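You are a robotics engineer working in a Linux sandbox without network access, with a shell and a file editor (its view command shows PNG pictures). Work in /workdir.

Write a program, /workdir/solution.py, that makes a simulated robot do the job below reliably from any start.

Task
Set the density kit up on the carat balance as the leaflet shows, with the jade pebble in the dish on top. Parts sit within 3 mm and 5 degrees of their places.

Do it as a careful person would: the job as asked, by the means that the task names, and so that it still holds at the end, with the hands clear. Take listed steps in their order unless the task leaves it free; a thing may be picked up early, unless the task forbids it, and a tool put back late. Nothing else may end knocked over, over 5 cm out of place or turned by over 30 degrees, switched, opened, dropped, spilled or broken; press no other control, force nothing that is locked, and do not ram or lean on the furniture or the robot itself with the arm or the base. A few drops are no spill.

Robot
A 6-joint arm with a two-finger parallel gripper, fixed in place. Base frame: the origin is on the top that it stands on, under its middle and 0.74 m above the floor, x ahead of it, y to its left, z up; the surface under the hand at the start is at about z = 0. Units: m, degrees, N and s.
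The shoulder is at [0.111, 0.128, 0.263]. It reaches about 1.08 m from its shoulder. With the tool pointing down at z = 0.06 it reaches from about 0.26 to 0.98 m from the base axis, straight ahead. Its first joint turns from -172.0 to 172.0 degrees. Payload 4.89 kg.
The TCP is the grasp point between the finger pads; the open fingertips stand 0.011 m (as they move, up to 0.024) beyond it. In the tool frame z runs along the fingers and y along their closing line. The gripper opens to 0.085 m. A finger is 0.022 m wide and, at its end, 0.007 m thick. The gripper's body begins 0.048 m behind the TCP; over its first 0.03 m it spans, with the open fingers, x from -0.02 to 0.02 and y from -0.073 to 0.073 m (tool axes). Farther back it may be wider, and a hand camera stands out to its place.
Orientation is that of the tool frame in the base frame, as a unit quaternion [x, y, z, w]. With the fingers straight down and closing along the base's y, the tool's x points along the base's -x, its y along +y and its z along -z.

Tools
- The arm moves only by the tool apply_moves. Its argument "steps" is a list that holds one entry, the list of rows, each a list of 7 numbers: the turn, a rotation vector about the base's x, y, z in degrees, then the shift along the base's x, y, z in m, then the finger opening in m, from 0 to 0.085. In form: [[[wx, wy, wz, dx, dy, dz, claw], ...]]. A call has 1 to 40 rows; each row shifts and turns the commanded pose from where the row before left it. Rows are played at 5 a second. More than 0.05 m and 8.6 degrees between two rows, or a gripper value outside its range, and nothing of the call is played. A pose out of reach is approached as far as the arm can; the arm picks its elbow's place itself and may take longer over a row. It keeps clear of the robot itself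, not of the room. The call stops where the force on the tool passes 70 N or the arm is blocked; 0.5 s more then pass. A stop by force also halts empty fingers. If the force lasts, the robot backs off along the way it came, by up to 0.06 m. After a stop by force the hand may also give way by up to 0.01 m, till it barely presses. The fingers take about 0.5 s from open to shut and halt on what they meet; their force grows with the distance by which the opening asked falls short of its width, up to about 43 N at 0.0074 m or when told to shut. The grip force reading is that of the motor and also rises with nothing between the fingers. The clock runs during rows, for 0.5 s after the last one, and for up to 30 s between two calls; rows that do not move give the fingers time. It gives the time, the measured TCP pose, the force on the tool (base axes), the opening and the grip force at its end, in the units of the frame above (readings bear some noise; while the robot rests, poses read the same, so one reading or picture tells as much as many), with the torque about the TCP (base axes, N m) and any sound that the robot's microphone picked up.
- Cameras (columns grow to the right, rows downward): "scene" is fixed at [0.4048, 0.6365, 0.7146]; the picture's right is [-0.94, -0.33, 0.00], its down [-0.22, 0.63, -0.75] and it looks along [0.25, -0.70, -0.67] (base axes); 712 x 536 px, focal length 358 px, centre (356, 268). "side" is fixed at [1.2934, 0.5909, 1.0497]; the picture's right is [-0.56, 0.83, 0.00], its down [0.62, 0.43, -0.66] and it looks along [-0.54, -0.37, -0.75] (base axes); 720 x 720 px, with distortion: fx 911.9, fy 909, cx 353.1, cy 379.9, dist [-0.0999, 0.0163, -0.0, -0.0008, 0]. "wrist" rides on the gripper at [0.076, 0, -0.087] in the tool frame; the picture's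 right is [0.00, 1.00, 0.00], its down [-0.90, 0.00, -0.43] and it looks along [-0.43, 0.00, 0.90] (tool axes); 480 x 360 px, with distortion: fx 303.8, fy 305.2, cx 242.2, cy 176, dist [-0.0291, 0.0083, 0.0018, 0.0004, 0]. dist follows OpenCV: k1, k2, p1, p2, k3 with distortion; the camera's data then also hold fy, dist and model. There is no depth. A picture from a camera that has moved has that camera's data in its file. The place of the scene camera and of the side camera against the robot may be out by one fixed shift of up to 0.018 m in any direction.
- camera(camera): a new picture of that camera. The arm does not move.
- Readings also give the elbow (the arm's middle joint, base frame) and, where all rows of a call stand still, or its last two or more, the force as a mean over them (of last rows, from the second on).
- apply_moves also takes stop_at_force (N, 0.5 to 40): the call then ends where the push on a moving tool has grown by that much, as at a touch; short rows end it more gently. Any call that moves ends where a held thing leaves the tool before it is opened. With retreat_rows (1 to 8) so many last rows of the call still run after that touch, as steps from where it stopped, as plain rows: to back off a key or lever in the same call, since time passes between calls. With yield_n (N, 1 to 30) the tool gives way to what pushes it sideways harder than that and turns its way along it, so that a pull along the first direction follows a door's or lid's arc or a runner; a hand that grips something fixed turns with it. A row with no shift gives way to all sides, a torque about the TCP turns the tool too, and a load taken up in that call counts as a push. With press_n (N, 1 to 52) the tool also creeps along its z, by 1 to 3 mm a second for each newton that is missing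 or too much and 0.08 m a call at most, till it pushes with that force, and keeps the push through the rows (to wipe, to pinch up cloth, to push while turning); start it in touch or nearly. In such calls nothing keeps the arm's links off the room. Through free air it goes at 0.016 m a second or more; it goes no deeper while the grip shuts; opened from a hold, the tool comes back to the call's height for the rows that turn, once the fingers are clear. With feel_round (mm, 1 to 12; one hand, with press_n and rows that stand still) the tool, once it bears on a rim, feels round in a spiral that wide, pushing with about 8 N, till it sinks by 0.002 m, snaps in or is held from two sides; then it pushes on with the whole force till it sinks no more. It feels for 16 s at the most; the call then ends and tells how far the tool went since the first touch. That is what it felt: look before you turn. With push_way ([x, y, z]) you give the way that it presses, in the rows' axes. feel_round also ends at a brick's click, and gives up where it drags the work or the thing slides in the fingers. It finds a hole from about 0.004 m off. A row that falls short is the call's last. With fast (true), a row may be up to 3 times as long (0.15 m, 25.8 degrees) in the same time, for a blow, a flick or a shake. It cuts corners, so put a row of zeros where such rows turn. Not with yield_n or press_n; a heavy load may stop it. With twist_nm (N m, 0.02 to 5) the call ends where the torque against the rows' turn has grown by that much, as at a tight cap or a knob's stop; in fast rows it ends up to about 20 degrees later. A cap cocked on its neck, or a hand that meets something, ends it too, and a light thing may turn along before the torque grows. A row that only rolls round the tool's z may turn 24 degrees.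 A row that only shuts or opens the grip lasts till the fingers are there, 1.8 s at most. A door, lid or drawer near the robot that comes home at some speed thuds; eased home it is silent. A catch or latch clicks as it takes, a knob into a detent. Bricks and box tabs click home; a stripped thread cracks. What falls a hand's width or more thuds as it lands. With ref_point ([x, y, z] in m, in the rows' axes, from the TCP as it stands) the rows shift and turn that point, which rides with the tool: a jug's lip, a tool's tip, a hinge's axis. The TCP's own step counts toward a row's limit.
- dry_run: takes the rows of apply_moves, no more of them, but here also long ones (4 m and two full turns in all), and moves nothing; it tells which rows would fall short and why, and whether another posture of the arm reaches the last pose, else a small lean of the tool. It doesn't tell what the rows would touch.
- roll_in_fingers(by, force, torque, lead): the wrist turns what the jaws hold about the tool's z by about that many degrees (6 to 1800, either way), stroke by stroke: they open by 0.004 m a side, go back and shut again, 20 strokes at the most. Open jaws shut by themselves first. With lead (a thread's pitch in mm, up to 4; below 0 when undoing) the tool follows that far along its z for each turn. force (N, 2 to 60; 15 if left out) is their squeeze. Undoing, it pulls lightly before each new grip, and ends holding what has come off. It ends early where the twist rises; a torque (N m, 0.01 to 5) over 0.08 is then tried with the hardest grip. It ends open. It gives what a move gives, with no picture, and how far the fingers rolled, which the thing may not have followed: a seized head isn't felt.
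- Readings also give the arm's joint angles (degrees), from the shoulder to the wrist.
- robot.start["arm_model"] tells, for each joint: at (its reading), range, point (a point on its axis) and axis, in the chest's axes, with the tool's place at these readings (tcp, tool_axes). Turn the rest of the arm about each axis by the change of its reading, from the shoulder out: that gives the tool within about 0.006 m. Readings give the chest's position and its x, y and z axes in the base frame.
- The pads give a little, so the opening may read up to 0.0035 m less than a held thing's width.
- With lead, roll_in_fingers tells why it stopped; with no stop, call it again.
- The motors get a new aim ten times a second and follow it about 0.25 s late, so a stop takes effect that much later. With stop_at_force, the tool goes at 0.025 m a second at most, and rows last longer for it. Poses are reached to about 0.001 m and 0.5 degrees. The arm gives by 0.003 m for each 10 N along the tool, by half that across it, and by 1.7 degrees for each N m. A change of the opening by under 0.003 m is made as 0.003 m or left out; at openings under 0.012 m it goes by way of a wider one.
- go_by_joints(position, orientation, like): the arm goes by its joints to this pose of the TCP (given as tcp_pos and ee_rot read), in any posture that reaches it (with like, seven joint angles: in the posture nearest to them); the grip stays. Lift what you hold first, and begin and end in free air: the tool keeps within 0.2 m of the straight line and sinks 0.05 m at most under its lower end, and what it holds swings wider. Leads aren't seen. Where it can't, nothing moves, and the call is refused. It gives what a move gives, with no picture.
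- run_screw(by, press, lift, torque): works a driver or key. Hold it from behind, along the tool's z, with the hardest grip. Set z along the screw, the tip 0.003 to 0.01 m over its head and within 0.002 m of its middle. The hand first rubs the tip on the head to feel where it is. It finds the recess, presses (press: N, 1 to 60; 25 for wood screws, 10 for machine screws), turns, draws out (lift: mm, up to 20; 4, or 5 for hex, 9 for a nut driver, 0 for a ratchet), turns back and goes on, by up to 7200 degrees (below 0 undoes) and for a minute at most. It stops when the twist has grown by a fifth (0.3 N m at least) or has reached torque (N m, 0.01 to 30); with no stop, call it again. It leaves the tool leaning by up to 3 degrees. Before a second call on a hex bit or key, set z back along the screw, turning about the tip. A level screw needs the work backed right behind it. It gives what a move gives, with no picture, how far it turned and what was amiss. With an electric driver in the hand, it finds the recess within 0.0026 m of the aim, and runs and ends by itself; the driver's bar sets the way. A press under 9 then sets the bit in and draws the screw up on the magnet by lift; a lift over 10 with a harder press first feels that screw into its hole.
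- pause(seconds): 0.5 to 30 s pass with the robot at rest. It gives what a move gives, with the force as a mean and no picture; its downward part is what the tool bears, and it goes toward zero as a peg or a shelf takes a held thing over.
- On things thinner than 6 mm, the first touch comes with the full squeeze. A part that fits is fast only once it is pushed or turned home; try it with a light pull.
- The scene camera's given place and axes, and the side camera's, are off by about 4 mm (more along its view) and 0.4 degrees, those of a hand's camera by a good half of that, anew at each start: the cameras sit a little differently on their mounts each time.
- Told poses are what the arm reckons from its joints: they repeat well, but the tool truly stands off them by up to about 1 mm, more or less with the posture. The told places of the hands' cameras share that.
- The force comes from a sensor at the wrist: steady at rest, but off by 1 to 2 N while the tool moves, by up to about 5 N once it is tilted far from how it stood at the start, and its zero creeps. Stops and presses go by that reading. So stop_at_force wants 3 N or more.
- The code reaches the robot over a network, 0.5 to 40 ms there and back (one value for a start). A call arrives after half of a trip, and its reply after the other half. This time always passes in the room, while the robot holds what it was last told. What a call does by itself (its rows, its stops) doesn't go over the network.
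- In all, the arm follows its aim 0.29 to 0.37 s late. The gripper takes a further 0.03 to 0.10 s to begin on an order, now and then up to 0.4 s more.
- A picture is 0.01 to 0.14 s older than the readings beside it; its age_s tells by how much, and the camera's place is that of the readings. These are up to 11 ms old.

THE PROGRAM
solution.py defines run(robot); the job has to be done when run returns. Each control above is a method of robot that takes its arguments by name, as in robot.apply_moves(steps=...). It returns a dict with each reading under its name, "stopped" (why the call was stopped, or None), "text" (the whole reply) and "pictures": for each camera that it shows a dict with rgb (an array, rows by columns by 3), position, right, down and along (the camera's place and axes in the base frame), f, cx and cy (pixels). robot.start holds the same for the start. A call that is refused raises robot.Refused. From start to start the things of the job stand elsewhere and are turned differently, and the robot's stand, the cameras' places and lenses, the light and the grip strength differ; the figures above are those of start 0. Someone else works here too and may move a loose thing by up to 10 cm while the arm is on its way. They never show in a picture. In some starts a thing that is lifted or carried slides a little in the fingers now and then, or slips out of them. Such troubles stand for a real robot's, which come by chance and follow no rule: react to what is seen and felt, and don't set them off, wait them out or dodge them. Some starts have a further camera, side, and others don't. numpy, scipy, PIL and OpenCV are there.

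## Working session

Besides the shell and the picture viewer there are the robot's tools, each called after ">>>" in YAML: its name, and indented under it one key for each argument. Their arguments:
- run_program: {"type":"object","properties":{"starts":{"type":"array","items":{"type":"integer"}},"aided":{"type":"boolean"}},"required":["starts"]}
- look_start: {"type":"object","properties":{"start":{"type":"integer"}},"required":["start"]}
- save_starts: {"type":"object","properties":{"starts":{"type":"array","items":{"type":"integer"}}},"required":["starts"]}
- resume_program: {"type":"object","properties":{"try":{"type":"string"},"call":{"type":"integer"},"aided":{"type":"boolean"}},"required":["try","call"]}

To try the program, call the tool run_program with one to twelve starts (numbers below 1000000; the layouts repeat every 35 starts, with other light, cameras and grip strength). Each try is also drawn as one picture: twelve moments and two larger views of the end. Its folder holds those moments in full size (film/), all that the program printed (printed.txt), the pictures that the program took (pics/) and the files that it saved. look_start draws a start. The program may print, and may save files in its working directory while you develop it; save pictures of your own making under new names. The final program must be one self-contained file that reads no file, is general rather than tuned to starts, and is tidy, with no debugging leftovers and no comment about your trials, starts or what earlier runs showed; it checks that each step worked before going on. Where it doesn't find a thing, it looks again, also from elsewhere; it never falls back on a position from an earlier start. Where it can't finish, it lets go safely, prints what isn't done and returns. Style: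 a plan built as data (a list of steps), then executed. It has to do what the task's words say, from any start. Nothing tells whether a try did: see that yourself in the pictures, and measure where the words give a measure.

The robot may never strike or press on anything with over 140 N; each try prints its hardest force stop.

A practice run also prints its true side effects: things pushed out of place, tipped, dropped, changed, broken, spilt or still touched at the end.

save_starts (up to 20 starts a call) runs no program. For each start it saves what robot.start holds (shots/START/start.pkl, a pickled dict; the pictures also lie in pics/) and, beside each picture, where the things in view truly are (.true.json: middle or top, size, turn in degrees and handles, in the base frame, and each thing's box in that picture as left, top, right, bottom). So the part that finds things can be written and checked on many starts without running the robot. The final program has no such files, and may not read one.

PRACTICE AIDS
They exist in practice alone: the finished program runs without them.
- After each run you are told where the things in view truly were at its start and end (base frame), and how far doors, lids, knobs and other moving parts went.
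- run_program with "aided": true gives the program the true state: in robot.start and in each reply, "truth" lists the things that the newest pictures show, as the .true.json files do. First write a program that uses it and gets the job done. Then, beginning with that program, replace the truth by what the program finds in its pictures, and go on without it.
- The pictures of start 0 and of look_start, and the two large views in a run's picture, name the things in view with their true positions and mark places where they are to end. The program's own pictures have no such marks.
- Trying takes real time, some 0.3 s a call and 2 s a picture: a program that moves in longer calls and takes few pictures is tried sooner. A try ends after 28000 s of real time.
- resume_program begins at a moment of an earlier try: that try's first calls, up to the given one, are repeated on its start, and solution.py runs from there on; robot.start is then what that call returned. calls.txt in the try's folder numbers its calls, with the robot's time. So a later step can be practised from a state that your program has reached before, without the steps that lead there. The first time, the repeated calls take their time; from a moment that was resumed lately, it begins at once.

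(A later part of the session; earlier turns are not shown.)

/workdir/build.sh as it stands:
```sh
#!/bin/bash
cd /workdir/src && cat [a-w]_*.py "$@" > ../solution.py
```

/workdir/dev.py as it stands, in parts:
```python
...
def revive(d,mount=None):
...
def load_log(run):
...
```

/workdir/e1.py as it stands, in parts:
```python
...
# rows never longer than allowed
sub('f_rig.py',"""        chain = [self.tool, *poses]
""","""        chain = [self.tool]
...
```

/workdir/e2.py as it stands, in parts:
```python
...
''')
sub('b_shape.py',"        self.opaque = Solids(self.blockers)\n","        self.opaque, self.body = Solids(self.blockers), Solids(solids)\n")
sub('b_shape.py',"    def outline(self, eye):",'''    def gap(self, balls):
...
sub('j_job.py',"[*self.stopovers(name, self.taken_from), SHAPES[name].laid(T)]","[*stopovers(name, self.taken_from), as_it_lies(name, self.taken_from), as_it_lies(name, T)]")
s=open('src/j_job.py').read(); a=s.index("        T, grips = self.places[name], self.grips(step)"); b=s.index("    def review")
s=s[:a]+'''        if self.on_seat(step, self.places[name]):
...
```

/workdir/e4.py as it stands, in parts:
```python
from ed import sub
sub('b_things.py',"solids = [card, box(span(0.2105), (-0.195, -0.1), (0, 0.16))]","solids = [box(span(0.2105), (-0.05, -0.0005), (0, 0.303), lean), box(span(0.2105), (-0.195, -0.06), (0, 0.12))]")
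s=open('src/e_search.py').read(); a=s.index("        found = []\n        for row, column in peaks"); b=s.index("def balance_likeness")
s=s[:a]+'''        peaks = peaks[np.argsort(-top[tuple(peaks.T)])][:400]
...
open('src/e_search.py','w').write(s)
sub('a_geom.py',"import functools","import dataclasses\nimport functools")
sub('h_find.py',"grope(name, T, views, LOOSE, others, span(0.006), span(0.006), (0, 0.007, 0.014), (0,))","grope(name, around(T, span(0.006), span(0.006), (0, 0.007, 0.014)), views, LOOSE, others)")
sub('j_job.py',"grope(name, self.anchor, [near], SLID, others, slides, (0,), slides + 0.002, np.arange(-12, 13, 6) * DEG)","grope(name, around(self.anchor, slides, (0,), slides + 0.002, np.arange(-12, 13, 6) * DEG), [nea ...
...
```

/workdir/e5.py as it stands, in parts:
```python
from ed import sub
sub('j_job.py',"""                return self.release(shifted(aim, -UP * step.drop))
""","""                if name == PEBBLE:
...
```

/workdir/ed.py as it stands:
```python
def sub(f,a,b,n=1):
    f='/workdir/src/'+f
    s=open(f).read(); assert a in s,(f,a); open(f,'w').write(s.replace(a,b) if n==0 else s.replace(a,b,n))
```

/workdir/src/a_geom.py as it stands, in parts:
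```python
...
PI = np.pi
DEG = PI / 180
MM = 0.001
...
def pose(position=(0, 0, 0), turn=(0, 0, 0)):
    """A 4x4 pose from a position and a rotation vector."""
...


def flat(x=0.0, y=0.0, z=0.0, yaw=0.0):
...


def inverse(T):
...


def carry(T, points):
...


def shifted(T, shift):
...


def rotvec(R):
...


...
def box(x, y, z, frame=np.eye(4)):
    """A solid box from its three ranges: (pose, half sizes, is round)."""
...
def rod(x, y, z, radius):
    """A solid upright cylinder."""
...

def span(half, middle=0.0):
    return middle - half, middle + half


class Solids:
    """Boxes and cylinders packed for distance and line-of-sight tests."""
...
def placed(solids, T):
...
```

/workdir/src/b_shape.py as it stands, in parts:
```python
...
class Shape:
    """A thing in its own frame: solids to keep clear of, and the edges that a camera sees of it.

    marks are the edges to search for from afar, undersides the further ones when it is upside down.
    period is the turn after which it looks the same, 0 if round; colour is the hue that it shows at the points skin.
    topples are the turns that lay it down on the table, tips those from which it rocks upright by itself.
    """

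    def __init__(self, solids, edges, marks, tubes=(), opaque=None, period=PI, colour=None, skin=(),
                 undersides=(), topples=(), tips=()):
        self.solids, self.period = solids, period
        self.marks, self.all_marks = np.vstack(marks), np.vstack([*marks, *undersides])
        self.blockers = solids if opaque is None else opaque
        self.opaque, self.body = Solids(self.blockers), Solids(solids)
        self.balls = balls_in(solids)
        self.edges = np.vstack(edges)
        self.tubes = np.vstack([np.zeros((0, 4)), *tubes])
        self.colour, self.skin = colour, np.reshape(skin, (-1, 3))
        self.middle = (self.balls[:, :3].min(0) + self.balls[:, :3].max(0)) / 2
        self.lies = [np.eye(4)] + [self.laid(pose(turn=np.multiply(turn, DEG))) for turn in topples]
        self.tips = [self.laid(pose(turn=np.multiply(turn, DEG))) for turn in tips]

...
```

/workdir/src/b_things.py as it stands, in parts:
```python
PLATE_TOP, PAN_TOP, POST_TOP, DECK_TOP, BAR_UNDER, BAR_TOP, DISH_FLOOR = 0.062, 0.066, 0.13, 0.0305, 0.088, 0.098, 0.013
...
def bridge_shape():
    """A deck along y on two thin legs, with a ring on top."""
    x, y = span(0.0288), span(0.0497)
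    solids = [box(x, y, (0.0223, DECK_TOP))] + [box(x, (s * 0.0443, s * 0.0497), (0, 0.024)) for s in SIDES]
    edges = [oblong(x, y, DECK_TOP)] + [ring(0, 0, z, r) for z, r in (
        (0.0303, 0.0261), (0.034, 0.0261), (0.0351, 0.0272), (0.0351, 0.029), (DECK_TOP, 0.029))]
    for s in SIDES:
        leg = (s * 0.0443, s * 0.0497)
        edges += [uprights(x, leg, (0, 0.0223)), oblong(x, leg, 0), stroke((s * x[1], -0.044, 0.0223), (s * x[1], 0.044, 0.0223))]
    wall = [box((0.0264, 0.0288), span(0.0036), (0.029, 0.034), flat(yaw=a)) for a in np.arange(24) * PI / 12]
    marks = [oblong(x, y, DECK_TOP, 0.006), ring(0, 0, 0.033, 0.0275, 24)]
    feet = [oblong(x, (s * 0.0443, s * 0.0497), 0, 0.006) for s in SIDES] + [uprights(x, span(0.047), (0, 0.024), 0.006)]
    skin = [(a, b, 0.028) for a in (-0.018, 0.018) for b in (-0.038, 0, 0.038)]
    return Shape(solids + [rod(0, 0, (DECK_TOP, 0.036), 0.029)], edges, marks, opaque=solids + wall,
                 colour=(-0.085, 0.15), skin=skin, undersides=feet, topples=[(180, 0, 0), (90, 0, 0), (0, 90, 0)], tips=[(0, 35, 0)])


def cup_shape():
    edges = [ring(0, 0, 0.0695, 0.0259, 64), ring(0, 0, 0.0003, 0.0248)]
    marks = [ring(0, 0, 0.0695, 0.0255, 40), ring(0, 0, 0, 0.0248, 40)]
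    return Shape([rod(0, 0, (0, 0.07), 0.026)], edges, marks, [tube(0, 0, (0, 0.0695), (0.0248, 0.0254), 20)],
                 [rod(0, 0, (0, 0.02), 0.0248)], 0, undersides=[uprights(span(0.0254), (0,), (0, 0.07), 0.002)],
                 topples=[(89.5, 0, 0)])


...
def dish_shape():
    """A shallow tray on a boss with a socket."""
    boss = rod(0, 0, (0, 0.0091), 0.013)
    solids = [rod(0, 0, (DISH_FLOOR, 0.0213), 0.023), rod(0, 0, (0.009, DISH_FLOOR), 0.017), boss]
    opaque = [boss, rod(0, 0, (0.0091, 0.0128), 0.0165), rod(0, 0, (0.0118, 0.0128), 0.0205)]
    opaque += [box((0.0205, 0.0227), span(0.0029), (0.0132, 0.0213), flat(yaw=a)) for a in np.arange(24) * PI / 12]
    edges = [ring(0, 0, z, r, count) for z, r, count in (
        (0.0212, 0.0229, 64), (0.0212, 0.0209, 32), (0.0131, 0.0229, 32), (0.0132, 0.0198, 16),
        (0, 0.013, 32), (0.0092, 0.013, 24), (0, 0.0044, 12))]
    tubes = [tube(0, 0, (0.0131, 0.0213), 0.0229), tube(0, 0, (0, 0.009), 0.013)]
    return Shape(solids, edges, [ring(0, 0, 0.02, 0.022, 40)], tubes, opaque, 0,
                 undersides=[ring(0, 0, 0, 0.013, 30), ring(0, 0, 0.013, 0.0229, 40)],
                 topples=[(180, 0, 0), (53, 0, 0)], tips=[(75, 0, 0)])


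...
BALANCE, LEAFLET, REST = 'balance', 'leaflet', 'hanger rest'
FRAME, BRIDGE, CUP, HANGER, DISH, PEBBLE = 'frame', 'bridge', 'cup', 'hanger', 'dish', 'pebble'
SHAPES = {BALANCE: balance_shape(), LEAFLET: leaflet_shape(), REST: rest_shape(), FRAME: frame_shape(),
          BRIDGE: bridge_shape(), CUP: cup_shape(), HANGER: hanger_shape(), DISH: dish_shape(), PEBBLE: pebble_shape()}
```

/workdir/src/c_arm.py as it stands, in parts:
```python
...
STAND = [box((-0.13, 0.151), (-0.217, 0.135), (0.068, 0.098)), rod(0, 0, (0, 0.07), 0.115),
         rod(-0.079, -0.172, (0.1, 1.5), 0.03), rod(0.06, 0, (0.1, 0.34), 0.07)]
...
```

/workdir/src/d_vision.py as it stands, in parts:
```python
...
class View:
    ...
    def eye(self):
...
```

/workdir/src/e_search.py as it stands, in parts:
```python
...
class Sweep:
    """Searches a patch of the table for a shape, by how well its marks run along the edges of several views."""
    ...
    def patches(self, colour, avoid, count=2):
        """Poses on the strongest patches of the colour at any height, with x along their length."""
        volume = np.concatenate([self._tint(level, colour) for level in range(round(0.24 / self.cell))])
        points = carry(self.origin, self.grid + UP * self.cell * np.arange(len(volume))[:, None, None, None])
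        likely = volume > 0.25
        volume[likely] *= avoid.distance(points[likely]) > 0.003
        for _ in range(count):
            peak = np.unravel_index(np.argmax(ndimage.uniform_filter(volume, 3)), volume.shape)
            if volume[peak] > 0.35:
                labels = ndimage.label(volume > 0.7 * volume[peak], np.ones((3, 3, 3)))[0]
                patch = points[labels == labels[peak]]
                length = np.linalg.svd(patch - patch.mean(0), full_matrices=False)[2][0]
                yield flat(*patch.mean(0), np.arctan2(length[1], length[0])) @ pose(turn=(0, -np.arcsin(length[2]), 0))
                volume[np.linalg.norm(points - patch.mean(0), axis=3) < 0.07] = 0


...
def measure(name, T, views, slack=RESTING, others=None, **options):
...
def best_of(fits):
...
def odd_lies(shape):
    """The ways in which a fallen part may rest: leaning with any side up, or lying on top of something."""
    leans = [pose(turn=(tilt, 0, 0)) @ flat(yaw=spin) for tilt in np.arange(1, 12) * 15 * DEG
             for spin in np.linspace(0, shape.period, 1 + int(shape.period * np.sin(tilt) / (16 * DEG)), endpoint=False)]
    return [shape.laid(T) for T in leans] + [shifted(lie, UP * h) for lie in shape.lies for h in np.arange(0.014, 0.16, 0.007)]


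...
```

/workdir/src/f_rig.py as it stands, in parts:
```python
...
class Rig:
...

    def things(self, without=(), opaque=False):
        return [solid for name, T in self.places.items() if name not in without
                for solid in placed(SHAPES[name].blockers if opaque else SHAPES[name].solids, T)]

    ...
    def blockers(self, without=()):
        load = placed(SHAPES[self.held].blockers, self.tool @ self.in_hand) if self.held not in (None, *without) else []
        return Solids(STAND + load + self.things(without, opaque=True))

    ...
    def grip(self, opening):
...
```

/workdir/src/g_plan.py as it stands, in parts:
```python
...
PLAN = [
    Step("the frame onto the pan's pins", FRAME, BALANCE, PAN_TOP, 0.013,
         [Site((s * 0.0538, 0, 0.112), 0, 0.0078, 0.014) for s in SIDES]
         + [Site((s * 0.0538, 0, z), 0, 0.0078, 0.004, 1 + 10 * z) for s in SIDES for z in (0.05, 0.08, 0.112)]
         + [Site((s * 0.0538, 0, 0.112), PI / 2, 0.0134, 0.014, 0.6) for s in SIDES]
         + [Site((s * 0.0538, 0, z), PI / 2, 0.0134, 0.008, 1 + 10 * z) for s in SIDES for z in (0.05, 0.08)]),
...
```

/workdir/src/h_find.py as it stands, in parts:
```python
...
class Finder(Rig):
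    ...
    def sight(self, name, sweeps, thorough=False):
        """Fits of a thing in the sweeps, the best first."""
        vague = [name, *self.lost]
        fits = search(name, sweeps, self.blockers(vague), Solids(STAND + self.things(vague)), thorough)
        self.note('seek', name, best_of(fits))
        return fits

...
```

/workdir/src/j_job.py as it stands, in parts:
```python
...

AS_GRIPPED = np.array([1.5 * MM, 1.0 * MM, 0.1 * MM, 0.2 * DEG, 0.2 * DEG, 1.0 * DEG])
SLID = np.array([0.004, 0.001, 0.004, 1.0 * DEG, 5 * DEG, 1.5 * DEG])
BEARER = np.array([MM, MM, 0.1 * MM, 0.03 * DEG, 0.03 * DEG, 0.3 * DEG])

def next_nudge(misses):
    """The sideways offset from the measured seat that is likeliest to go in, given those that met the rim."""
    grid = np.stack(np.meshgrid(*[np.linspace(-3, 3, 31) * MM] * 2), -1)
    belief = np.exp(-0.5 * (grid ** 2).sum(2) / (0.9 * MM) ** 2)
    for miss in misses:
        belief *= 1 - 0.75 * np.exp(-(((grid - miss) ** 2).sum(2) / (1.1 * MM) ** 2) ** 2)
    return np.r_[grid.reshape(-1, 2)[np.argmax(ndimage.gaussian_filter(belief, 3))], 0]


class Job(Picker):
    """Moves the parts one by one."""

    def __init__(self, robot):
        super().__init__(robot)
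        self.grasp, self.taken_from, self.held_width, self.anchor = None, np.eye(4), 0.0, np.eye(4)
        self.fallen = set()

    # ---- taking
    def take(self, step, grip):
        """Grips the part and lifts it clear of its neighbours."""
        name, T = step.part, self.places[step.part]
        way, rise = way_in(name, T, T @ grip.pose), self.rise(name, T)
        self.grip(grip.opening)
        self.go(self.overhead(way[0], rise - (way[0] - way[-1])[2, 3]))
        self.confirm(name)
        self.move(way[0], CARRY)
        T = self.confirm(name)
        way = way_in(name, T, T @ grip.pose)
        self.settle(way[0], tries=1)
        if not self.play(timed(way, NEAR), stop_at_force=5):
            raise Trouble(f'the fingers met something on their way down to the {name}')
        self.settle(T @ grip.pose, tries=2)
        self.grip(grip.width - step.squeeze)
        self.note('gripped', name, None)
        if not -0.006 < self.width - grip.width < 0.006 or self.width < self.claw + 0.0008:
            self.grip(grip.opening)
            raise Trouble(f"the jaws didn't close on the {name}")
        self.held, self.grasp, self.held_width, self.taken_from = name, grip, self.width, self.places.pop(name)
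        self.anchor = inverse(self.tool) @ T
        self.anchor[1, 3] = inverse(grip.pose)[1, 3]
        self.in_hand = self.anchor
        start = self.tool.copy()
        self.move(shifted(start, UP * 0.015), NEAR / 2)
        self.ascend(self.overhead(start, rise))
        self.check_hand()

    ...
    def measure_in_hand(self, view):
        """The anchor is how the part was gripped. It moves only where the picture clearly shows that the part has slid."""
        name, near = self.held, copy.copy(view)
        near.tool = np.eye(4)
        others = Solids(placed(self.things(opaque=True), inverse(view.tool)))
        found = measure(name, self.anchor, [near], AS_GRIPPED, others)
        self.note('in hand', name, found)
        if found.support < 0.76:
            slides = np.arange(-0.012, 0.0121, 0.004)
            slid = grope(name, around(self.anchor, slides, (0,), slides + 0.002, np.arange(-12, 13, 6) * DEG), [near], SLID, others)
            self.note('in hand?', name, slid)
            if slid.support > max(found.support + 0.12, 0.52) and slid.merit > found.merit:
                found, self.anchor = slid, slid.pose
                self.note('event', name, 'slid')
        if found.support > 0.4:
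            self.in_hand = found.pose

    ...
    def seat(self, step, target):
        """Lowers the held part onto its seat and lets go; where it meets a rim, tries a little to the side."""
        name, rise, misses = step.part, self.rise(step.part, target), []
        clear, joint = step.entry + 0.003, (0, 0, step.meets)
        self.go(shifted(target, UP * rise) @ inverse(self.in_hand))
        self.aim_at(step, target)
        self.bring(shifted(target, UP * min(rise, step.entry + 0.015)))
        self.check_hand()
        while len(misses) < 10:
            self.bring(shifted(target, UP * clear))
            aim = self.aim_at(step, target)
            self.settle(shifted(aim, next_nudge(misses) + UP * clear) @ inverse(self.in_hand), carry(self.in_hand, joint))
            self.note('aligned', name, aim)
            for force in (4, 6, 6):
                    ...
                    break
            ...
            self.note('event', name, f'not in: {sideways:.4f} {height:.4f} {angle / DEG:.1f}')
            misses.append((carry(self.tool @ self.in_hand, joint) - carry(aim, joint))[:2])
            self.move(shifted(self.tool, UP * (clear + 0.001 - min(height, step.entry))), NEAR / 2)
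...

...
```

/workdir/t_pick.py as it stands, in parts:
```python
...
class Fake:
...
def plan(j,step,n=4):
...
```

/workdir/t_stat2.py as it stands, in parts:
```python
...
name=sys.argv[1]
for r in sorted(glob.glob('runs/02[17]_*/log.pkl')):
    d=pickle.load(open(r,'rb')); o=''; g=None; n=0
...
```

```bash
cd /workdir && for s in 3 4 6 8 12 16 18 20 21 23; do echo "== $s"; grep -E "seated (pebble|dish)" runs/027_start$s/notes.txt | cut -c1-100; done
```

```text
== 3
[72|207] seated dish s0.75 n1.8 c1.0 [600.7 -65.5 208.7] y-0.1 t0.5 [1.2 0.4 0.4]
[84|242] seated pebble s1.00 n1.5 c1.0 [599.  -68.3 221.7] y162.9 t0.0 [3.3 0.  0.5]
[88|258] seated pebble s1.00 n1.5 c1.0 [599.5 -66.1 221.8] y141.7 t0.0 [1.3 0.1 0.5]
[92|266] seated dish s0.86 n2.4 c1.0 [600.5 -65.3 208.4] y-0.1 t0.3 [0.8 0.2 0.7]
[92|266] seated pebble s1.00 n2.0 c1.0 [599.4 -66.3 222.6] y164.6 t0.0 [1.4 1.2 0.3]
== 4
[72|203] seated dish s0.74 n1.8 c1.0 [600.3 -65.5 206.5] y-15.3 t0.4 [0.1 0.7 0.4]
[84|242] seated pebble s1.00 n1.5 c1.0 [601.9 -66.6 219.5] y63.7 t0.0 [2.  0.  0.4]
[88|250] seated dish s0.78 n2.3 c1.0 [600.5 -65.8 206. ] y-15.3 t0.1 [0.5 0.3 0.3]
[88|250] seated pebble s1.00 n2.0 c1.0 [602.1 -66.3 220.1] y67.8 t0.0 [1.8 1.1 0.1]
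== 6
[85|251] seated dish s0.78 n1.8 c1.0 [601.  -13.2 206.7] y14.8 t0.9 [0.5 0.5 1. ]
[97|289] seated pebble s1.00 n1.5 c1.0 [600.  -16.3 220.9] y145.0 t0.0 [3.6 1.2 0.9]
[101|306] seated pebble s1.00 n1.5 c1.0 [600.7 -15.2 221. ] y155.0 t0.0 [2.3 1.4 0.9]
[105|314] seated dish s0.88 n2.3 c1.0 [600.8 -12.9 206.8] y14.8 t0.2 [0.2 0.2 0.3]
[105|314] seated pebble s1.00 n2.0 c1.0 [600.4 -14.1 221.6] y144.4 t0.0 [1.2 1.8 0.2]
== 8
[82|238] seated dish s0.80 n1.8 c1.0 [ 135.7 -549.3  205.8] y-134.4 t0.2 [0.3 0.4 0.3]
[94|273] seated pebble s1.00 n1.5 c1.0 [ 133.6 -544.3  218.5] y167.9 t0.0 [5.4 0.2 0.2]
[98|290] seated pebble s1.00 n1.5 c1.0 [ 135.5 -546.1  219.9] y179.0 t0.0 [3.2 1.1 0.2]
[102|307] seated pebble s1.00 n1.5 c1.0 [ 135.7 -548.7  220.1] y174.6 t0.0 [0.7 1.4 0.2]
[106|315] seated dish s0.77 n2.4 c1.0 [ 135.5 -549.5  205.6] y-134.4 t0.7 [0.3 0.3 0.9]
[106|315] seated pebble s1.00 n2.0 c1.0 [ 135.5 -548.8  220.3] y179.9 t0.0 [0.9 1.7 0.7]
== 12
[149|472] seated dish s0.76 n1.8 c1.0 [549.6 -14.7 208.3] y-30.1 t0.4 [0.4 0.2 0.6]
[163|510] seated pebble s1.00 n1.5 c1.0 [554.8 -14.1 221.8] y-167.4 t0.0 [5.3 0.5 0.4]
[167|527] seated pebble s1.00 n1.5 c1.0 [550.5 -15.2 221.5] y-162.0 t0.0 [1.2 0.2 0.4]
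[171|535] seated dish s0.82 n2.3 c1.0 [549.8 -14.9 208.2] y-30.1 t0.2 [0.8 0.1 0.1]
[171|535] seated pebble s1.00 n2.0 c1.0 [550.2 -15.  222.1] y-174.8 t0.0 [0.5 0.9 0.2]
== 16
[78|239] seated dish s0.83 n1.8 c1.0 [ 484.7 -363.3  206.8] y-59.6 t0.6 [0.3 0.1 0.6]
[90|275] seated pebble s1.00 n1.5 c1.0 [ 481.5 -363.4  219.6] y103.4 t0.0 [3.3 0.2 0.6]
[94|292] seated pebble s1.00 n1.5 c1.0 [ 482.8 -363.3  220. ] y106.2 t0.0 [2.  0.3 0.6]
[98|300] seated dish s0.86 n2.4 c1.0 [ 484.9 -363.2  207. ] y-59.6 t0.6 [0.1 0.2 0.6]
[98|300] seated pebble s1.00 n2.0 c1.0 [ 483.2 -362.4  221.2] y90.9 t0.0 [1.7 1.3 0.6]
== 18
[72|202] seated dish s0.81 n1.8 c1.0 [551.3  85.  207.2] y-30.4 t0.7 [0.5 0.  0.7]
[84|239] seated pebble s1.00 n1.5 c1.0 [551.5  83.8 221.3] y165.1 t0.0 [1.1 1.1 0.7]
[88|247] seated dish s0.80 n2.3 c1.0 [551.1  84.8 207. ] y-30.4 t0.3 [0.2 0.5 0.4]
[88|247] seated pebble s1.00 n2.0 c1.0 [551.5  83.3 221.7] y171.1 t0.0 [1.5 1.7 0.3]
== 20
[72|215] seated dish s0.78 n1.8 c1.0 [ 483.3 -363.7  206.7] y-75.4 t0.7 [0.4 0.2 0.5]
[84|253] seated pebble s1.00 n1.5 c1.0 [ 480.3 -365.6  220. ] y120.6 t0.0 [3.8 0.3 0.7]
[88|270] seated pebble s1.00 n1.5 c1.0 [ 480.8 -365.1  220.8] y110.4 t0.0 [3.  1.1 0.7]
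[92|287] seated pebble s1.00 n1.5 c1.0 [ 482.1 -364.2  221.2] y111.1 t0.0 [1.5 1.5 0.7]
[96|295] seated dish s0.81 n2.3 c1.0 [ 483.4 -363.7  206.8] y-75.4 t0.7 [0.7 0.2 0.8]
[96|295] seated pebble s1.00 n2.0 c1.0 [ 481.6 -364.5  221. ] y120.4 t0.0 [1.7 1.2 0.7]
== 21
[72|208] seated dish s0.79 n1.8 c1.0 [549.6 -15.1 206.6] y44.9 t0.5 [0.3 0.4 0.5]
[84|246] seated pebble s1.00 n1.5 c1.0 [556.  -16.7 221. ] y177.4 t0.0 [6.8 1.3 0.5]
[88|262] seated pebble s1.00 n1.5 c1.0 [550.9 -15.4 220.6] y175.5 t0.0 [1.5 0.9 0.5]
[92|270] seated dish s0.74 n2.3 c1.0 [549.8 -15.5 206.7] y44.9 t0.5 [0.6 0.1 0.4]
[92|270] seated pebble s1.00 n2.0 c1.0 [550.7 -15.1 221.1] y168.7 t0.0 [1.1 1.3 0.5]
== 23
[80|236] seated dish s0.86 n1.8 c1.0 [134.7 550.6 206. ] y-90.0 t0.6 [0.1 0.9 0.8]
[92|275] seated pebble s1.00 n1.5 c1.0 [134.1 554.2 220.7] y142.5 t0.0 [3.6 1.7 0.6]
[96|292] seated pebble s1.00 n1.5 c1.0 [134.6 552.9 219.3] y138.6 t0.0 [2.3 0.4 0.6]
[100|309] seated pebble s1.00 n1.5 c1.0 [134.8 552.  219. ] y139.4 t0.0 [1.4 0.  0.6]
[104|317] seated dish s0.82 n2.3 c1.0 [134.5 550.7 205.9] y-90.0 t0.2 [0.3 0.4 0.5]
[104|317] seated pebble s1.00 n2.0 c1.0 [135.1 552.3 220.4] y148.7 t0.0 [1.8 1.4 0.2]
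```

```bash
cd /workdir && python - <<'E'
from ed import sub
sub('b_shape.py','''undersides=(), topples=(), tips=()):
        self.solids, self.period = solids, period''','''undersides=(), topples=(), tips=(), shell=None):
        self.solids, self.shell, self.period = solids, shell or solids, period''')
sub('b_shape.py','''tips those from which it rocks upright by itself.
''','''tips those from which it rocks upright by itself.
    shell stands in for the solids of a hollow thing where it matters that something can lie inside.
''')
sub('b_shape.py','''def span(''','''def wall(radii, z, count=24):
    """A round wall made of boxes."""
    return [box(radii, span(PI * radii[1] / count), z, flat(yaw=a)) for a in np.arange(count) * 2 * PI / count]


def span(''')
sub('b_things.py','''    wall = [box((0.0264, 0.0288), span(0.0036), (0.029, 0.034), flat(yaw=a)) for a in np.arange(24) * PI / 12]
''','')
sub('b_things.py','opaque=solids + wall,','opaque=solids + wall((0.0264, 0.0286), (0.029, 0.034)),')
sub('b_things.py','''    opaque += [box((0.0205, 0.0227), span(0.0029), (0.0132, 0.0213), flat(yaw=a)) for a in np.arange(24) * PI / 12]
''','''    opaque += wall((0.0205, 0.0226), (0.0132, 0.0213))
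''')
sub('b_things.py','''                 topples=[(89.5, 0, 0)])''','''                 topples=[(89.5, 0, 0)], shell=wall((0.0245, 0.0255), (0, 0.07), 12) + [rod(0, 0, (0, 0.003), 0.025)])''')
sub('f_rig.py','''    def things(self, without=(), opaque=False):
        return [solid for name, T in self.places.items() if name not in without
                for solid in placed(SHAPES[name].blockers if opaque else SHAPES[name].solids, T)]''','''    def things(self, without=(), kind='solids'):
        return [solid for name, T in self.places.items() if name not in without for solid in placed(getattr(SHAPES[name], kind), T)]''')
sub('f_rig.py','self.things(without, opaque=True)',"self.things(without, 'blockers')")
sub('j_job.py','self.things(opaque=True)',"self.things(kind='blockers')")
sub('h_find.py','Solids(STAND + self.things(vague))',"Solids(STAND + self.things(vague, 'shell'))")
sub('e_search.py','np.arange(0.014, 0.16, 0.007)','np.arange(0.014, 0.22, 0.007)')
sub('e_search.py','round(0.24 / self.cell)','round(0.26 / self.cell)')
sub('j_job.py','''AS_GRIPPED = np.array([1.5 * MM, 1.0 * MM, 0.1 * MM, 0.2 * DEG, 0.2 * DEG, 1.0 * DEG])
''','''AS_GRIPPED = np.array([1.5 * MM, 1.0 * MM, 0.1 * MM, 0.2 * DEG, 0.2 * DEG, 0.25 * DEG])
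SAGGING = np.array([1.5 * MM, 0.5 * MM, 0.7 * MM, 0.2 * DEG, 1.0 * DEG, 0.15 * DEG])
''')
sub('j_job.py','[near], AS_GRIPPED, others)','[near], SAGGING if name == BRIDGE else AS_GRIPPED, others)')
sub('j_job.py','''        self.anchor = inverse(self.tool) @ T
        self.anchor[1, 3] = inverse(grip.pose)[1, 3]
        self.in_hand = self.anchor
''','''        self.in_hand = self.anchor = squared_up(inverse(self.tool) @ T, inverse(grip.pose))
''')
s=open('src/j_job.py').read()
a=s.index('def next_nudge'); b=s.index('class Job')
s=s[:a]+'''def squared_up(before, planned):
    """A part's pose in the tool frame once the pads have centred it and turned its faces flat against them."""
    off = before @ inverse(planned)
    return pose(off[:3, 3] * (1, 0, 1), rotvec(off) * (0, 1, 0)) @ planned


def next_nudge(misses):
    """The sideways offset from the measured seat that is likeliest to go in.

    misses are the offsets, with their heights, at which the part met a rim. Rims are bevelled: deeper means nearer.
    """
    grid = np.stack(np.meshgrid(*[np.linspace(-3, 3, 31) * MM] * 2), -1)
    belief = np.exp(-0.5 * (grid ** 2).sum(2) / (1.1 * MM) ** 2)
    if misses:
        distance = np.linalg.norm(grid[:, :, None] - np.array(misses)[:, :2], axis=3)
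        unexplained = np.array(misses)[:, 2] - np.minimum(distance, 0.0025)
        belief *= (1 - 0.75 * np.exp(-(distance / (1.1 * MM)) ** 4)).prod(2)
        belief *= np.exp(-0.5 * len(misses) * unexplained.var(2) / (0.8 * MM) ** 2)
    return np.r_[grid.reshape(-1, 2)[np.argmax(ndimage.gaussian_filter(belief, 3))], 0]


'''+s[b:]
s=s.replace('''            misses.append((carry(self.tool @ self.in_hand, joint) - carry(aim, joint))[:2])''','''            misses.append(carry(self.tool @ self.in_hand, joint) - carry(aim, joint))''')
open('src/j_job.py','w').write(s)
E
cat > t_n.py <<'E'
from t_pick import *
M=[]
for m in [(-.5,-.7,4.4),(-.2,.6,4.2),(1,-.1,5.1),(.9,.4,5.1)]:
    M.append(np.array(m)*MM); print(next_nudge(M)*1000)
V,d=load_log('027_start22'); j=Job(Fake(22)); j.places=dict(V[104].places); j.bench=j.places[BALANCE]; j.seated=[FRAME,BRIDGE,CUP]
views=V[104:108]; name=HANGER
centre=carry(j.places[name],SHAPES[name].middle)*(1,1,0)
near=Sweep(views,shifted(j.bench,centre-j.bench[:3,3]),span(.26),span(.26),.004); top=Sweep(views,j.bench@flat(z=PLATE_TOP),span(.15),span(.15),.004)
t0=time.time(); F=j.sight(name,[near,top],True); print(time.time()-t0,[(round(f.merit,2),carry(f.pose,SHAPES[name].middle).round(3)) for f in F[:3]])
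j.places[HANGER]=F[0].pose; plan(j,PLAN[3])
# in-hand
for r in sorted(glob.glob('runs/02[17]_*/log.pkl')):
    d=pickle.load(open(r,'rb')); o=''; g=None; n=0
    for e in d['log']:
        if e[0]=='view' and e[4]==BRIDGE and g is not None and n<4:
            v=revive(e[1],e[2]); oth=Solids(placed([s for k,T in e[3].items() for s in placed(SHAPES[k].blockers,T)],inverse(v.tool))); v.tool=np.eye(4)
            if n==0: A=squared_up(e[5],inverse(g))
            f=measure(BRIDGE,A,[v],SAGGING,oth)
            if n!=1: o+=f' |s{f.support:.2f} {((f.pose-A)[:3,3]*1000).round(1)}{(rotvec(f.pose[:3,:3]@A[:3,:3].T)/DEG).round(1)[1:]}'
            n+=1
        elif e[0]=='note' and f'chosen {BRIDGE}' in e[1] and g is None: g=e[2]
    if o: print(r.split('start')[1][:-8],o)
E
python t_n.py
```

```text
Traceback (most recent call last):
  File "<stdin>", line 9, in <module>
  File "/workdir/ed.py", line 3, in sub
    s=open(f).read(); assert a in s,(f,a); open(f,'w').write(s.replace(a,b) if n==0 else s.replace(a,b,n))
                             ^^^^^^
AssertionError: ('/workdir/src/b_shape.py', 'def span(')
Traceback (most recent call last):
  File "/workdir/t_n.py", line 4, in <module>
    M.append(np.array(m)*MM); print(next_nudge(M)*1000)
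                                    ~~~~~~~~~~^^^
  File "/workdir/src/j_job.py", line 15, in next_nudge
    belief *= 1 - 0.75 * np.exp(-(((grid - miss) ** 2).sum(2) / (1.1 * MM) ** 2) ** 2)
                                    ~~~~~^~~~~~
ValueError: operands could not be broadcast together with shapes (31,31,2) (3,) 
```

```bash
cd /workdir && python - <<'E'
from ed import sub
sub('a_geom.py','''def span(''','''def wall(radii, z, count=24):
    """A round wall made of boxes."""
    return [box(radii, span(PI * radii[1] / count), z, flat(yaw=a)) for a in np.arange(count) * 2 * PI / count]


def span(''')
sub('b_things.py','''    wall = [box((0.0264, 0.0288), span(0.0036), (0.029, 0.034), flat(yaw=a)) for a in np.arange(24) * PI / 12]
''','')
sub('b_things.py','opaque=solids + wall,','opaque=solids + wall((0.0264, 0.0286), (0.029, 0.034)),')
sub('b_things.py','''    opaque += [box((0.0205, 0.0227), span(0.0029), (0.0132, 0.0213), flat(yaw=a)) for a in np.arange(24) * PI / 12]
''','''    opaque += wall((0.0205, 0.0226), (0.0132, 0.0213))
''')
sub('b_things.py','''                 topples=[(89.5, 0, 0)])''','''                 topples=[(89.5, 0, 0)], shell=wall((0.0245, 0.0255), (0, 0.07), 12) + [rod(0, 0, (0, 0.003), 0.025)])''')
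sub('f_rig.py','''    def things(self, without=(), opaque=False):
        return [solid for name, T in self.places.items() if name not in without
                for solid in placed(SHAPES[name].blockers if opaque else SHAPES[name].solids, T)]''','''    def things(self, without=(), kind='solids'):
        return [solid for name, T in self.places.items() if name not in without for solid in placed(getattr(SHAPES[name], kind), T)]''')
sub('f_rig.py','self.things(without, opaque=True)',"self.things(without, 'blockers')")
sub('j_job.py','self.things(opaque=True)',"self.things(kind='blockers')")
sub('h_find.py','Solids(STAND + self.things(vague))',"Solids(STAND + self.things(vague, 'shell'))")
sub('e_search.py','np.arange(0.014, 0.16, 0.007)','np.arange(0.014, 0.22, 0.007)')
sub('e_search.py','round(0.24 / self.cell)','round(0.26 / self.cell)')
sub('j_job.py','''AS_GRIPPED = np.array([1.5 * MM, 1.0 * MM, 0.1 * MM, 0.2 * DEG, 0.2 * DEG, 1.0 * DEG])
''','''AS_GRIPPED = np.array([1.5 * MM, 1.0 * MM, 0.1 * MM, 0.2 * DEG, 0.2 * DEG, 0.25 * DEG])
SAGGING = np.array([1.5 * MM, 0.5 * MM, 0.7 * MM, 0.2 * DEG, 1.0 * DEG, 0.15 * DEG])
''')
sub('j_job.py','[near], AS_GRIPPED, others)','[near], SAGGING if name == BRIDGE else AS_GRIPPED, others)')
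sub('j_job.py','''        self.anchor = inverse(self.tool) @ T
        self.anchor[1, 3] = inverse(grip.pose)[1, 3]
        self.in_hand = self.anchor
''','''        self.in_hand = self.anchor = squared_up(inverse(self.tool) @ T, inverse(grip.pose))
''')
s=open('src/j_job.py').read()
a=s.index('def next_nudge'); b=s.index('class Job')
s=s[:a]+'''def squared_up(before, planned):
    """A part's pose in the tool frame once the pads have centred it and turned its faces flat against them."""
    off = before @ inverse(planned)
    return pose(off[:3, 3] * (1, 0, 1), rotvec(off) * (0, 1, 0)) @ planned


def next_nudge(misses):
    """The sideways offset from the measured seat that is likeliest to go in.

    misses are the offsets, with their heights, at which the part met a rim. Rims are bevelled: deeper means nearer.
    """
    grid = np.stack(np.meshgrid(*[np.linspace(-3, 3, 31) * MM] * 2), -1)
    belief = np.exp(-0.5 * (grid ** 2).sum(2) / (1.1 * MM) ** 2)
    if misses:
        distance = np.linalg.norm(grid[:, :, None] - np.array(misses)[:, :2], axis=3)
        unexplained = np.array(misses)[:, 2] - np.minimum(distance, 0.0025)
        belief *= (1 - 0.75 * np.exp(-(distance / (1.1 * MM)) ** 4)).prod(2)
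        belief *= np.exp(-0.5 * len(misses) * unexplained.var(2) / (0.8 * MM) ** 2)
    return np.r_[grid.reshape(-1, 2)[np.argmax(ndimage.gaussian_filter(belief, 3))], 0]


'''+s[b:]
s=s.replace('''            misses.append((carry(self.tool @ self.in_hand, joint) - carry(aim, joint))[:2])''','''            misses.append(carry(self.tool @ self.in_hand, joint) - carry(aim, joint))''')
open('src/j_job.py','w').write(s)
E
python t_n.py
```

```text
[0.4 0.4 0. ]
[ 1.  -0.2  0. ]
[-1.4  0.4  0. ]
[-1.4  0.4  0. ]
12.288928270339966 [(np.float64(0.7), array([0.498, 0.035, 0.175])), (np.float64(0.29), array([ 0.419, -0.153,  0.062])), (np.float64(0.27), array([ 0.412, -0.161,  0.052]))]
hanger tilt 4 |w0.018 z0.109 lean 4>1 seat 0.3s
40  |s0.59 [-0.8 -0.2  0.4][-0.7  0. ] |s0.55 [-0.7 -0.1  0.4][-0.6  0. ] |s0.54 [-0.7 -0.2  0.5][-0.6  0. ]
44  |s0.69 [-0.1  0.   0.2][ 0.2 -0. ] |s0.72 [-0.4 -0.   0.4][ 0.2 -0.1] |s0.72 [-0.3 -0.   0.3][ 0.3 -0.1]
46  |s0.62 [-0.1  0.   0.1][-0.6  0. ] |s0.74 [ 0.3  0.  -0. ][0.9 0. ] |s0.74 [ 0.4  0.  -0.1][1. 0.]
47  |s0.73 [-0.2  0.1 -0.1][0.4 0. ] |s0.74 [-0.   0.  -0.2][0.5 0. ] |s0.70 [-0.2  0.  -0.1][0.4 0. ]
52  |s0.59 [-0.8  0.1  0.3][-0.8  0. ] |s0.54 [-0.6  0.1  0.3][-0.5  0.1] |s0.67 [-0.2  0.   0. ][0.8 0. ]
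54  |s0.72 [ 0.3 -0.3  0.3][ 0.1 -0.1] |s0.76 [ 0.4 -0.3  0.3][ 0.3 -0.2] |s0.76 [ 0.4 -0.3  0.4][ 0.2 -0.1]
59  |s0.71 [-0.  -0.   0.1][0.5 0.1] |s0.70 [ 0.2 -0.   0. ][0.4 0. ] |s0.70 [ 0.  -0.1  0.2][0.6 0. ]
62  |s0.56 [ 0.  -0.1 -0.3][-0.2  0.1] |s0.64 [ 0.3 -0.1 -0.3][0.4 0. ] |s0.63 [ 0.1 -0.1 -0.2][0.8 0. ]
63  |s0.67 [ 0.2 -0.1 -0.3][0.5 0. ] |s0.67 [ 0.4 -0.1 -0.5][0.6 0. ] |s0.68 [ 0.3 -0.1 -0.4][0.6 0. ]
65  |s0.71 [ 0.8  0.1 -0.4][ 0.9 -0. ] |s0.66 [ 0.7  0.1 -0.3][ 0.8 -0. ] |s0.66 [ 0.9  0.1 -0.4][ 1. -0.]
12  |s0.67 [ 1.  -0.  -0.7][0.8 0. ] |s0.66 [ 1.1 -0.  -0.7][ 0.7 -0. ] |s0.66 [ 1.2  0.  -0.7][0.6 0. ]
16  |s0.71 [ 0.7  0.1 -0.6][ 0.7 -0. ] |s0.67 [ 0.5  0.1 -0.5][0.8 0. ] |s0.69 [ 0.6  0.1 -0.5][ 0.8 -0. ]
18  |s0.65 [0.  0.2 0.2][ 0.1 -0. ] |s0.66 [-0.1  0.1  0.3][ 0.6 -0. ] |s0.67 [0.  0.2 0.2][ 0.7 -0. ]
20  |s0.63 [ 0.  -0.1  0.1][-0.  0.] |s0.71 [ 0.3 -0.1 -0. ][0.9 0. ] |s0.71 [ 0.1 -0.   0. ][0.8 0.1]
21  |s0.63 [0.2 0.2 0.1][ 0.8 -0. ] |s0.63 [0.3 0.1 0.2][ 1.2 -0. ] |s0.63 [0.3 0.1 0.1][ 1.1 -0. ]
22  |s0.46 [ 0.3  0.2 -0.6][ 0.2 -0. ] |s0.19 [-0.1 -0.2 -0.1][0.1 0. ] |s0.13 [-0.6  0.3 -0.1][0.4 0. ]
23  |s0.73 [-0.   0.  -0.1][ 0.9 -0. ] |s0.45 [ 1.3 -0.7 -0. ][0.5 0. ] |s0.44 [ 1.4 -0.7 -0. ][ 0.5 -0. ]
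3  |s0.71 [ 0.   0.1 -0.2][0. 0.] |s0.72 [ 0.2  0.1 -0.3][0.3 0. ] |s0.73 [ 0.2  0.1 -0.3][0.4 0. ]
4  |s0.59 [ 0.3  0.1 -0.7][0.1 0. ] |s0.58 [0.8 0.1 1.2][ 1.3 -0. ] |s0.61 [1.  0.1 1.1][2. 0.]
6  |s0.68 [ 0.6 -0.1 -0.7][ 0.4 -0. ] |s0.69 [ 0.4 -0.1 -0.6][ 0.7 -0. ] |s0.69 [ 0.4 -0.1 -0.5][ 0.8 -0. ]
8  |s0.21 [-0.2 -0.  -0. ][ 0.1 -0. ] |s0.34 [-0. -0.  0.][0.1 0. ] |s0.35 [-0.2  0.   0. ][-0.1 -0. ]
```

```bash
cd /workdir && python - <<'E'
from ed import sub
sub('j_job.py','''        found = measure(name, self.anchor, [near], SAGGING if name == BRIDGE else AS_GRIPPED, others)
''','''        sags, slack = ((0, 0.8 * DEG, -0.8 * DEG), SAGGING) if name == BRIDGE else ((0,), AS_GRIPPED)
        found = best_of(measure(name, pose(turn=(0, sag, 0)) @ self.anchor, [near], slack, others) for sag in sags)
''')
sub('j_job.py','''It moves only where the picture clearly shows that the part has slid."""''','''It moves only where the picture clearly shows that the part has slid.

        The bridge is held by one end and sags a little.
        """''')
s=open('t_n.py').read()
s=s[:s.index('M=[]')]+s[s.index('# in-hand'):].replace('f=measure(BRIDGE,A,[v],SAGGING,oth)','f=best_of(measure(BRIDGE,pose(turn=(0,a*DEG,0))@A,[v],SAGGING,oth) for a in (0,.8,-.8))')
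open('t_n.py','w').write(s)
E
python t_n.py | head -18; ./build.sh x_debug.py
```

```text
40  |s0.66 [-0.3 -0.2  0.2][0.7 0. ] |s0.64 [-0.3 -0.1  0.2][ 0.7 -0. ] |s0.62 [-0.2 -0.2  0.2][0.8 0. ]
44  |s0.69 [-0.1  0.   0.2][ 0.2 -0. ] |s0.72 [-0.4 -0.   0.5][ 0.2 -0.1] |s0.72 [-0.3 -0.   0.3][ 0.3 -0.1]
46  |s0.70 [ 0.3 -0.   0. ][1. 0.] |s0.74 [0.3 0.  0. ][0.9 0. ] |s0.74 [ 0.4  0.  -0.1][1. 0.]
47  |s0.73 [-0.2  0.1 -0.2][0.4 0. ] |s0.74 [-0.   0.  -0.2][0.4 0. ] |s0.71 [-0.1  0.  -0.2][ 0.4 -0. ]
52  |s0.66 [-0.5  0.1  0.2][0.6 0. ] |s0.65 [-0.2  0.   0.1][0.9 0. ] |s0.67 [-0.2  0.   0. ][0.8 0. ]
54  |s0.72 [ 0.3 -0.3  0.3][ 0.1 -0.1] |s0.76 [ 0.4 -0.3  0.3][ 0.3 -0.2] |s0.76 [ 0.4 -0.3  0.4][ 0.2 -0.1]
59  |s0.71 [-0.  -0.   0.1][0.5 0.1] |s0.71 [ 0.2 -0.   0. ][0.6 0. ] |s0.71 [ 0.1 -0.1  0.1][0.5 0. ]
62  |s0.62 [-0.  -0.1 -0.2][0.7 0.1] |s0.64 [ 0.3 -0.1 -0.3][0.4 0. ] |s0.63 [ 0.1 -0.1 -0.2][0.8 0. ]
63  |s0.67 [ 0.2 -0.1 -0.3][0.5 0. ] |s0.68 [ 0.5 -0.1 -0.5][ 0.7 -0. ] |s0.68 [ 0.2 -0.1 -0.3][0.7 0. ]
65  |s0.71 [ 0.8  0.1 -0.4][ 0.9 -0. ] |s0.66 [ 0.7  0.1 -0.3][ 0.8 -0. ] |s0.66 [ 1.   0.1 -0.4][ 1. -0.]
12  |s0.67 [ 1.  -0.  -0.7][0.9 0. ] |s0.66 [ 1.1 -0.  -0.7][ 0.7 -0. ] |s0.67 [ 1.2 -0.  -0.7][ 0.9 -0. ]
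16  |s0.71 [ 0.8  0.1 -0.6][ 0.8 -0. ] |s0.67 [ 0.5  0.1 -0.5][0.8 0. ] |s0.69 [ 0.7  0.1 -0.5][ 0.9 -0. ]
18  |s0.65 [0.  0.2 0.2][ 0.1 -0. ] |s0.67 [0.  0.1 0.3][ 0.7 -0. ] |s0.67 [0.  0.2 0.2][ 0.7 -0. ]
20  |s0.67 [-0.  -0.   0.1][0.8 0. ] |s0.71 [ 0.3 -0.1 -0. ][0.9 0. ] |s0.71 [ 0.1 -0.   0. ][0.8 0.1]
21  |s0.63 [0.3 0.2 0.1][ 0.9 -0. ] |s0.63 [0.3 0.1 0.2][ 1.2 -0. ] |s0.63 [0.3 0.1 0.2][ 1.2 -0. ]
22  |s0.61 [2.2 0.3 2. ][ 3.4 -0. ] |s0.19 [-0.6 -0.2 -0.7][-0.8  0. ] |s0.13 [-0.6  0.3 -0.1][0.4 0. ]
23  |s0.73 [-0.   0.  -0.1][ 0.9 -0. ] |s0.45 [ 1.3 -0.7 -0. ][0.5 0. ] |s0.44 [ 1.4 -0.7 -0. ][ 0.5 -0. ]
3  |s0.71 [ 0.   0.1 -0.2][0. 0.] |s0.72 [ 0.3  0.1 -0.3][0.5 0. ] |s0.73 [ 0.2  0.1 -0.3][0.5 0. ]
```

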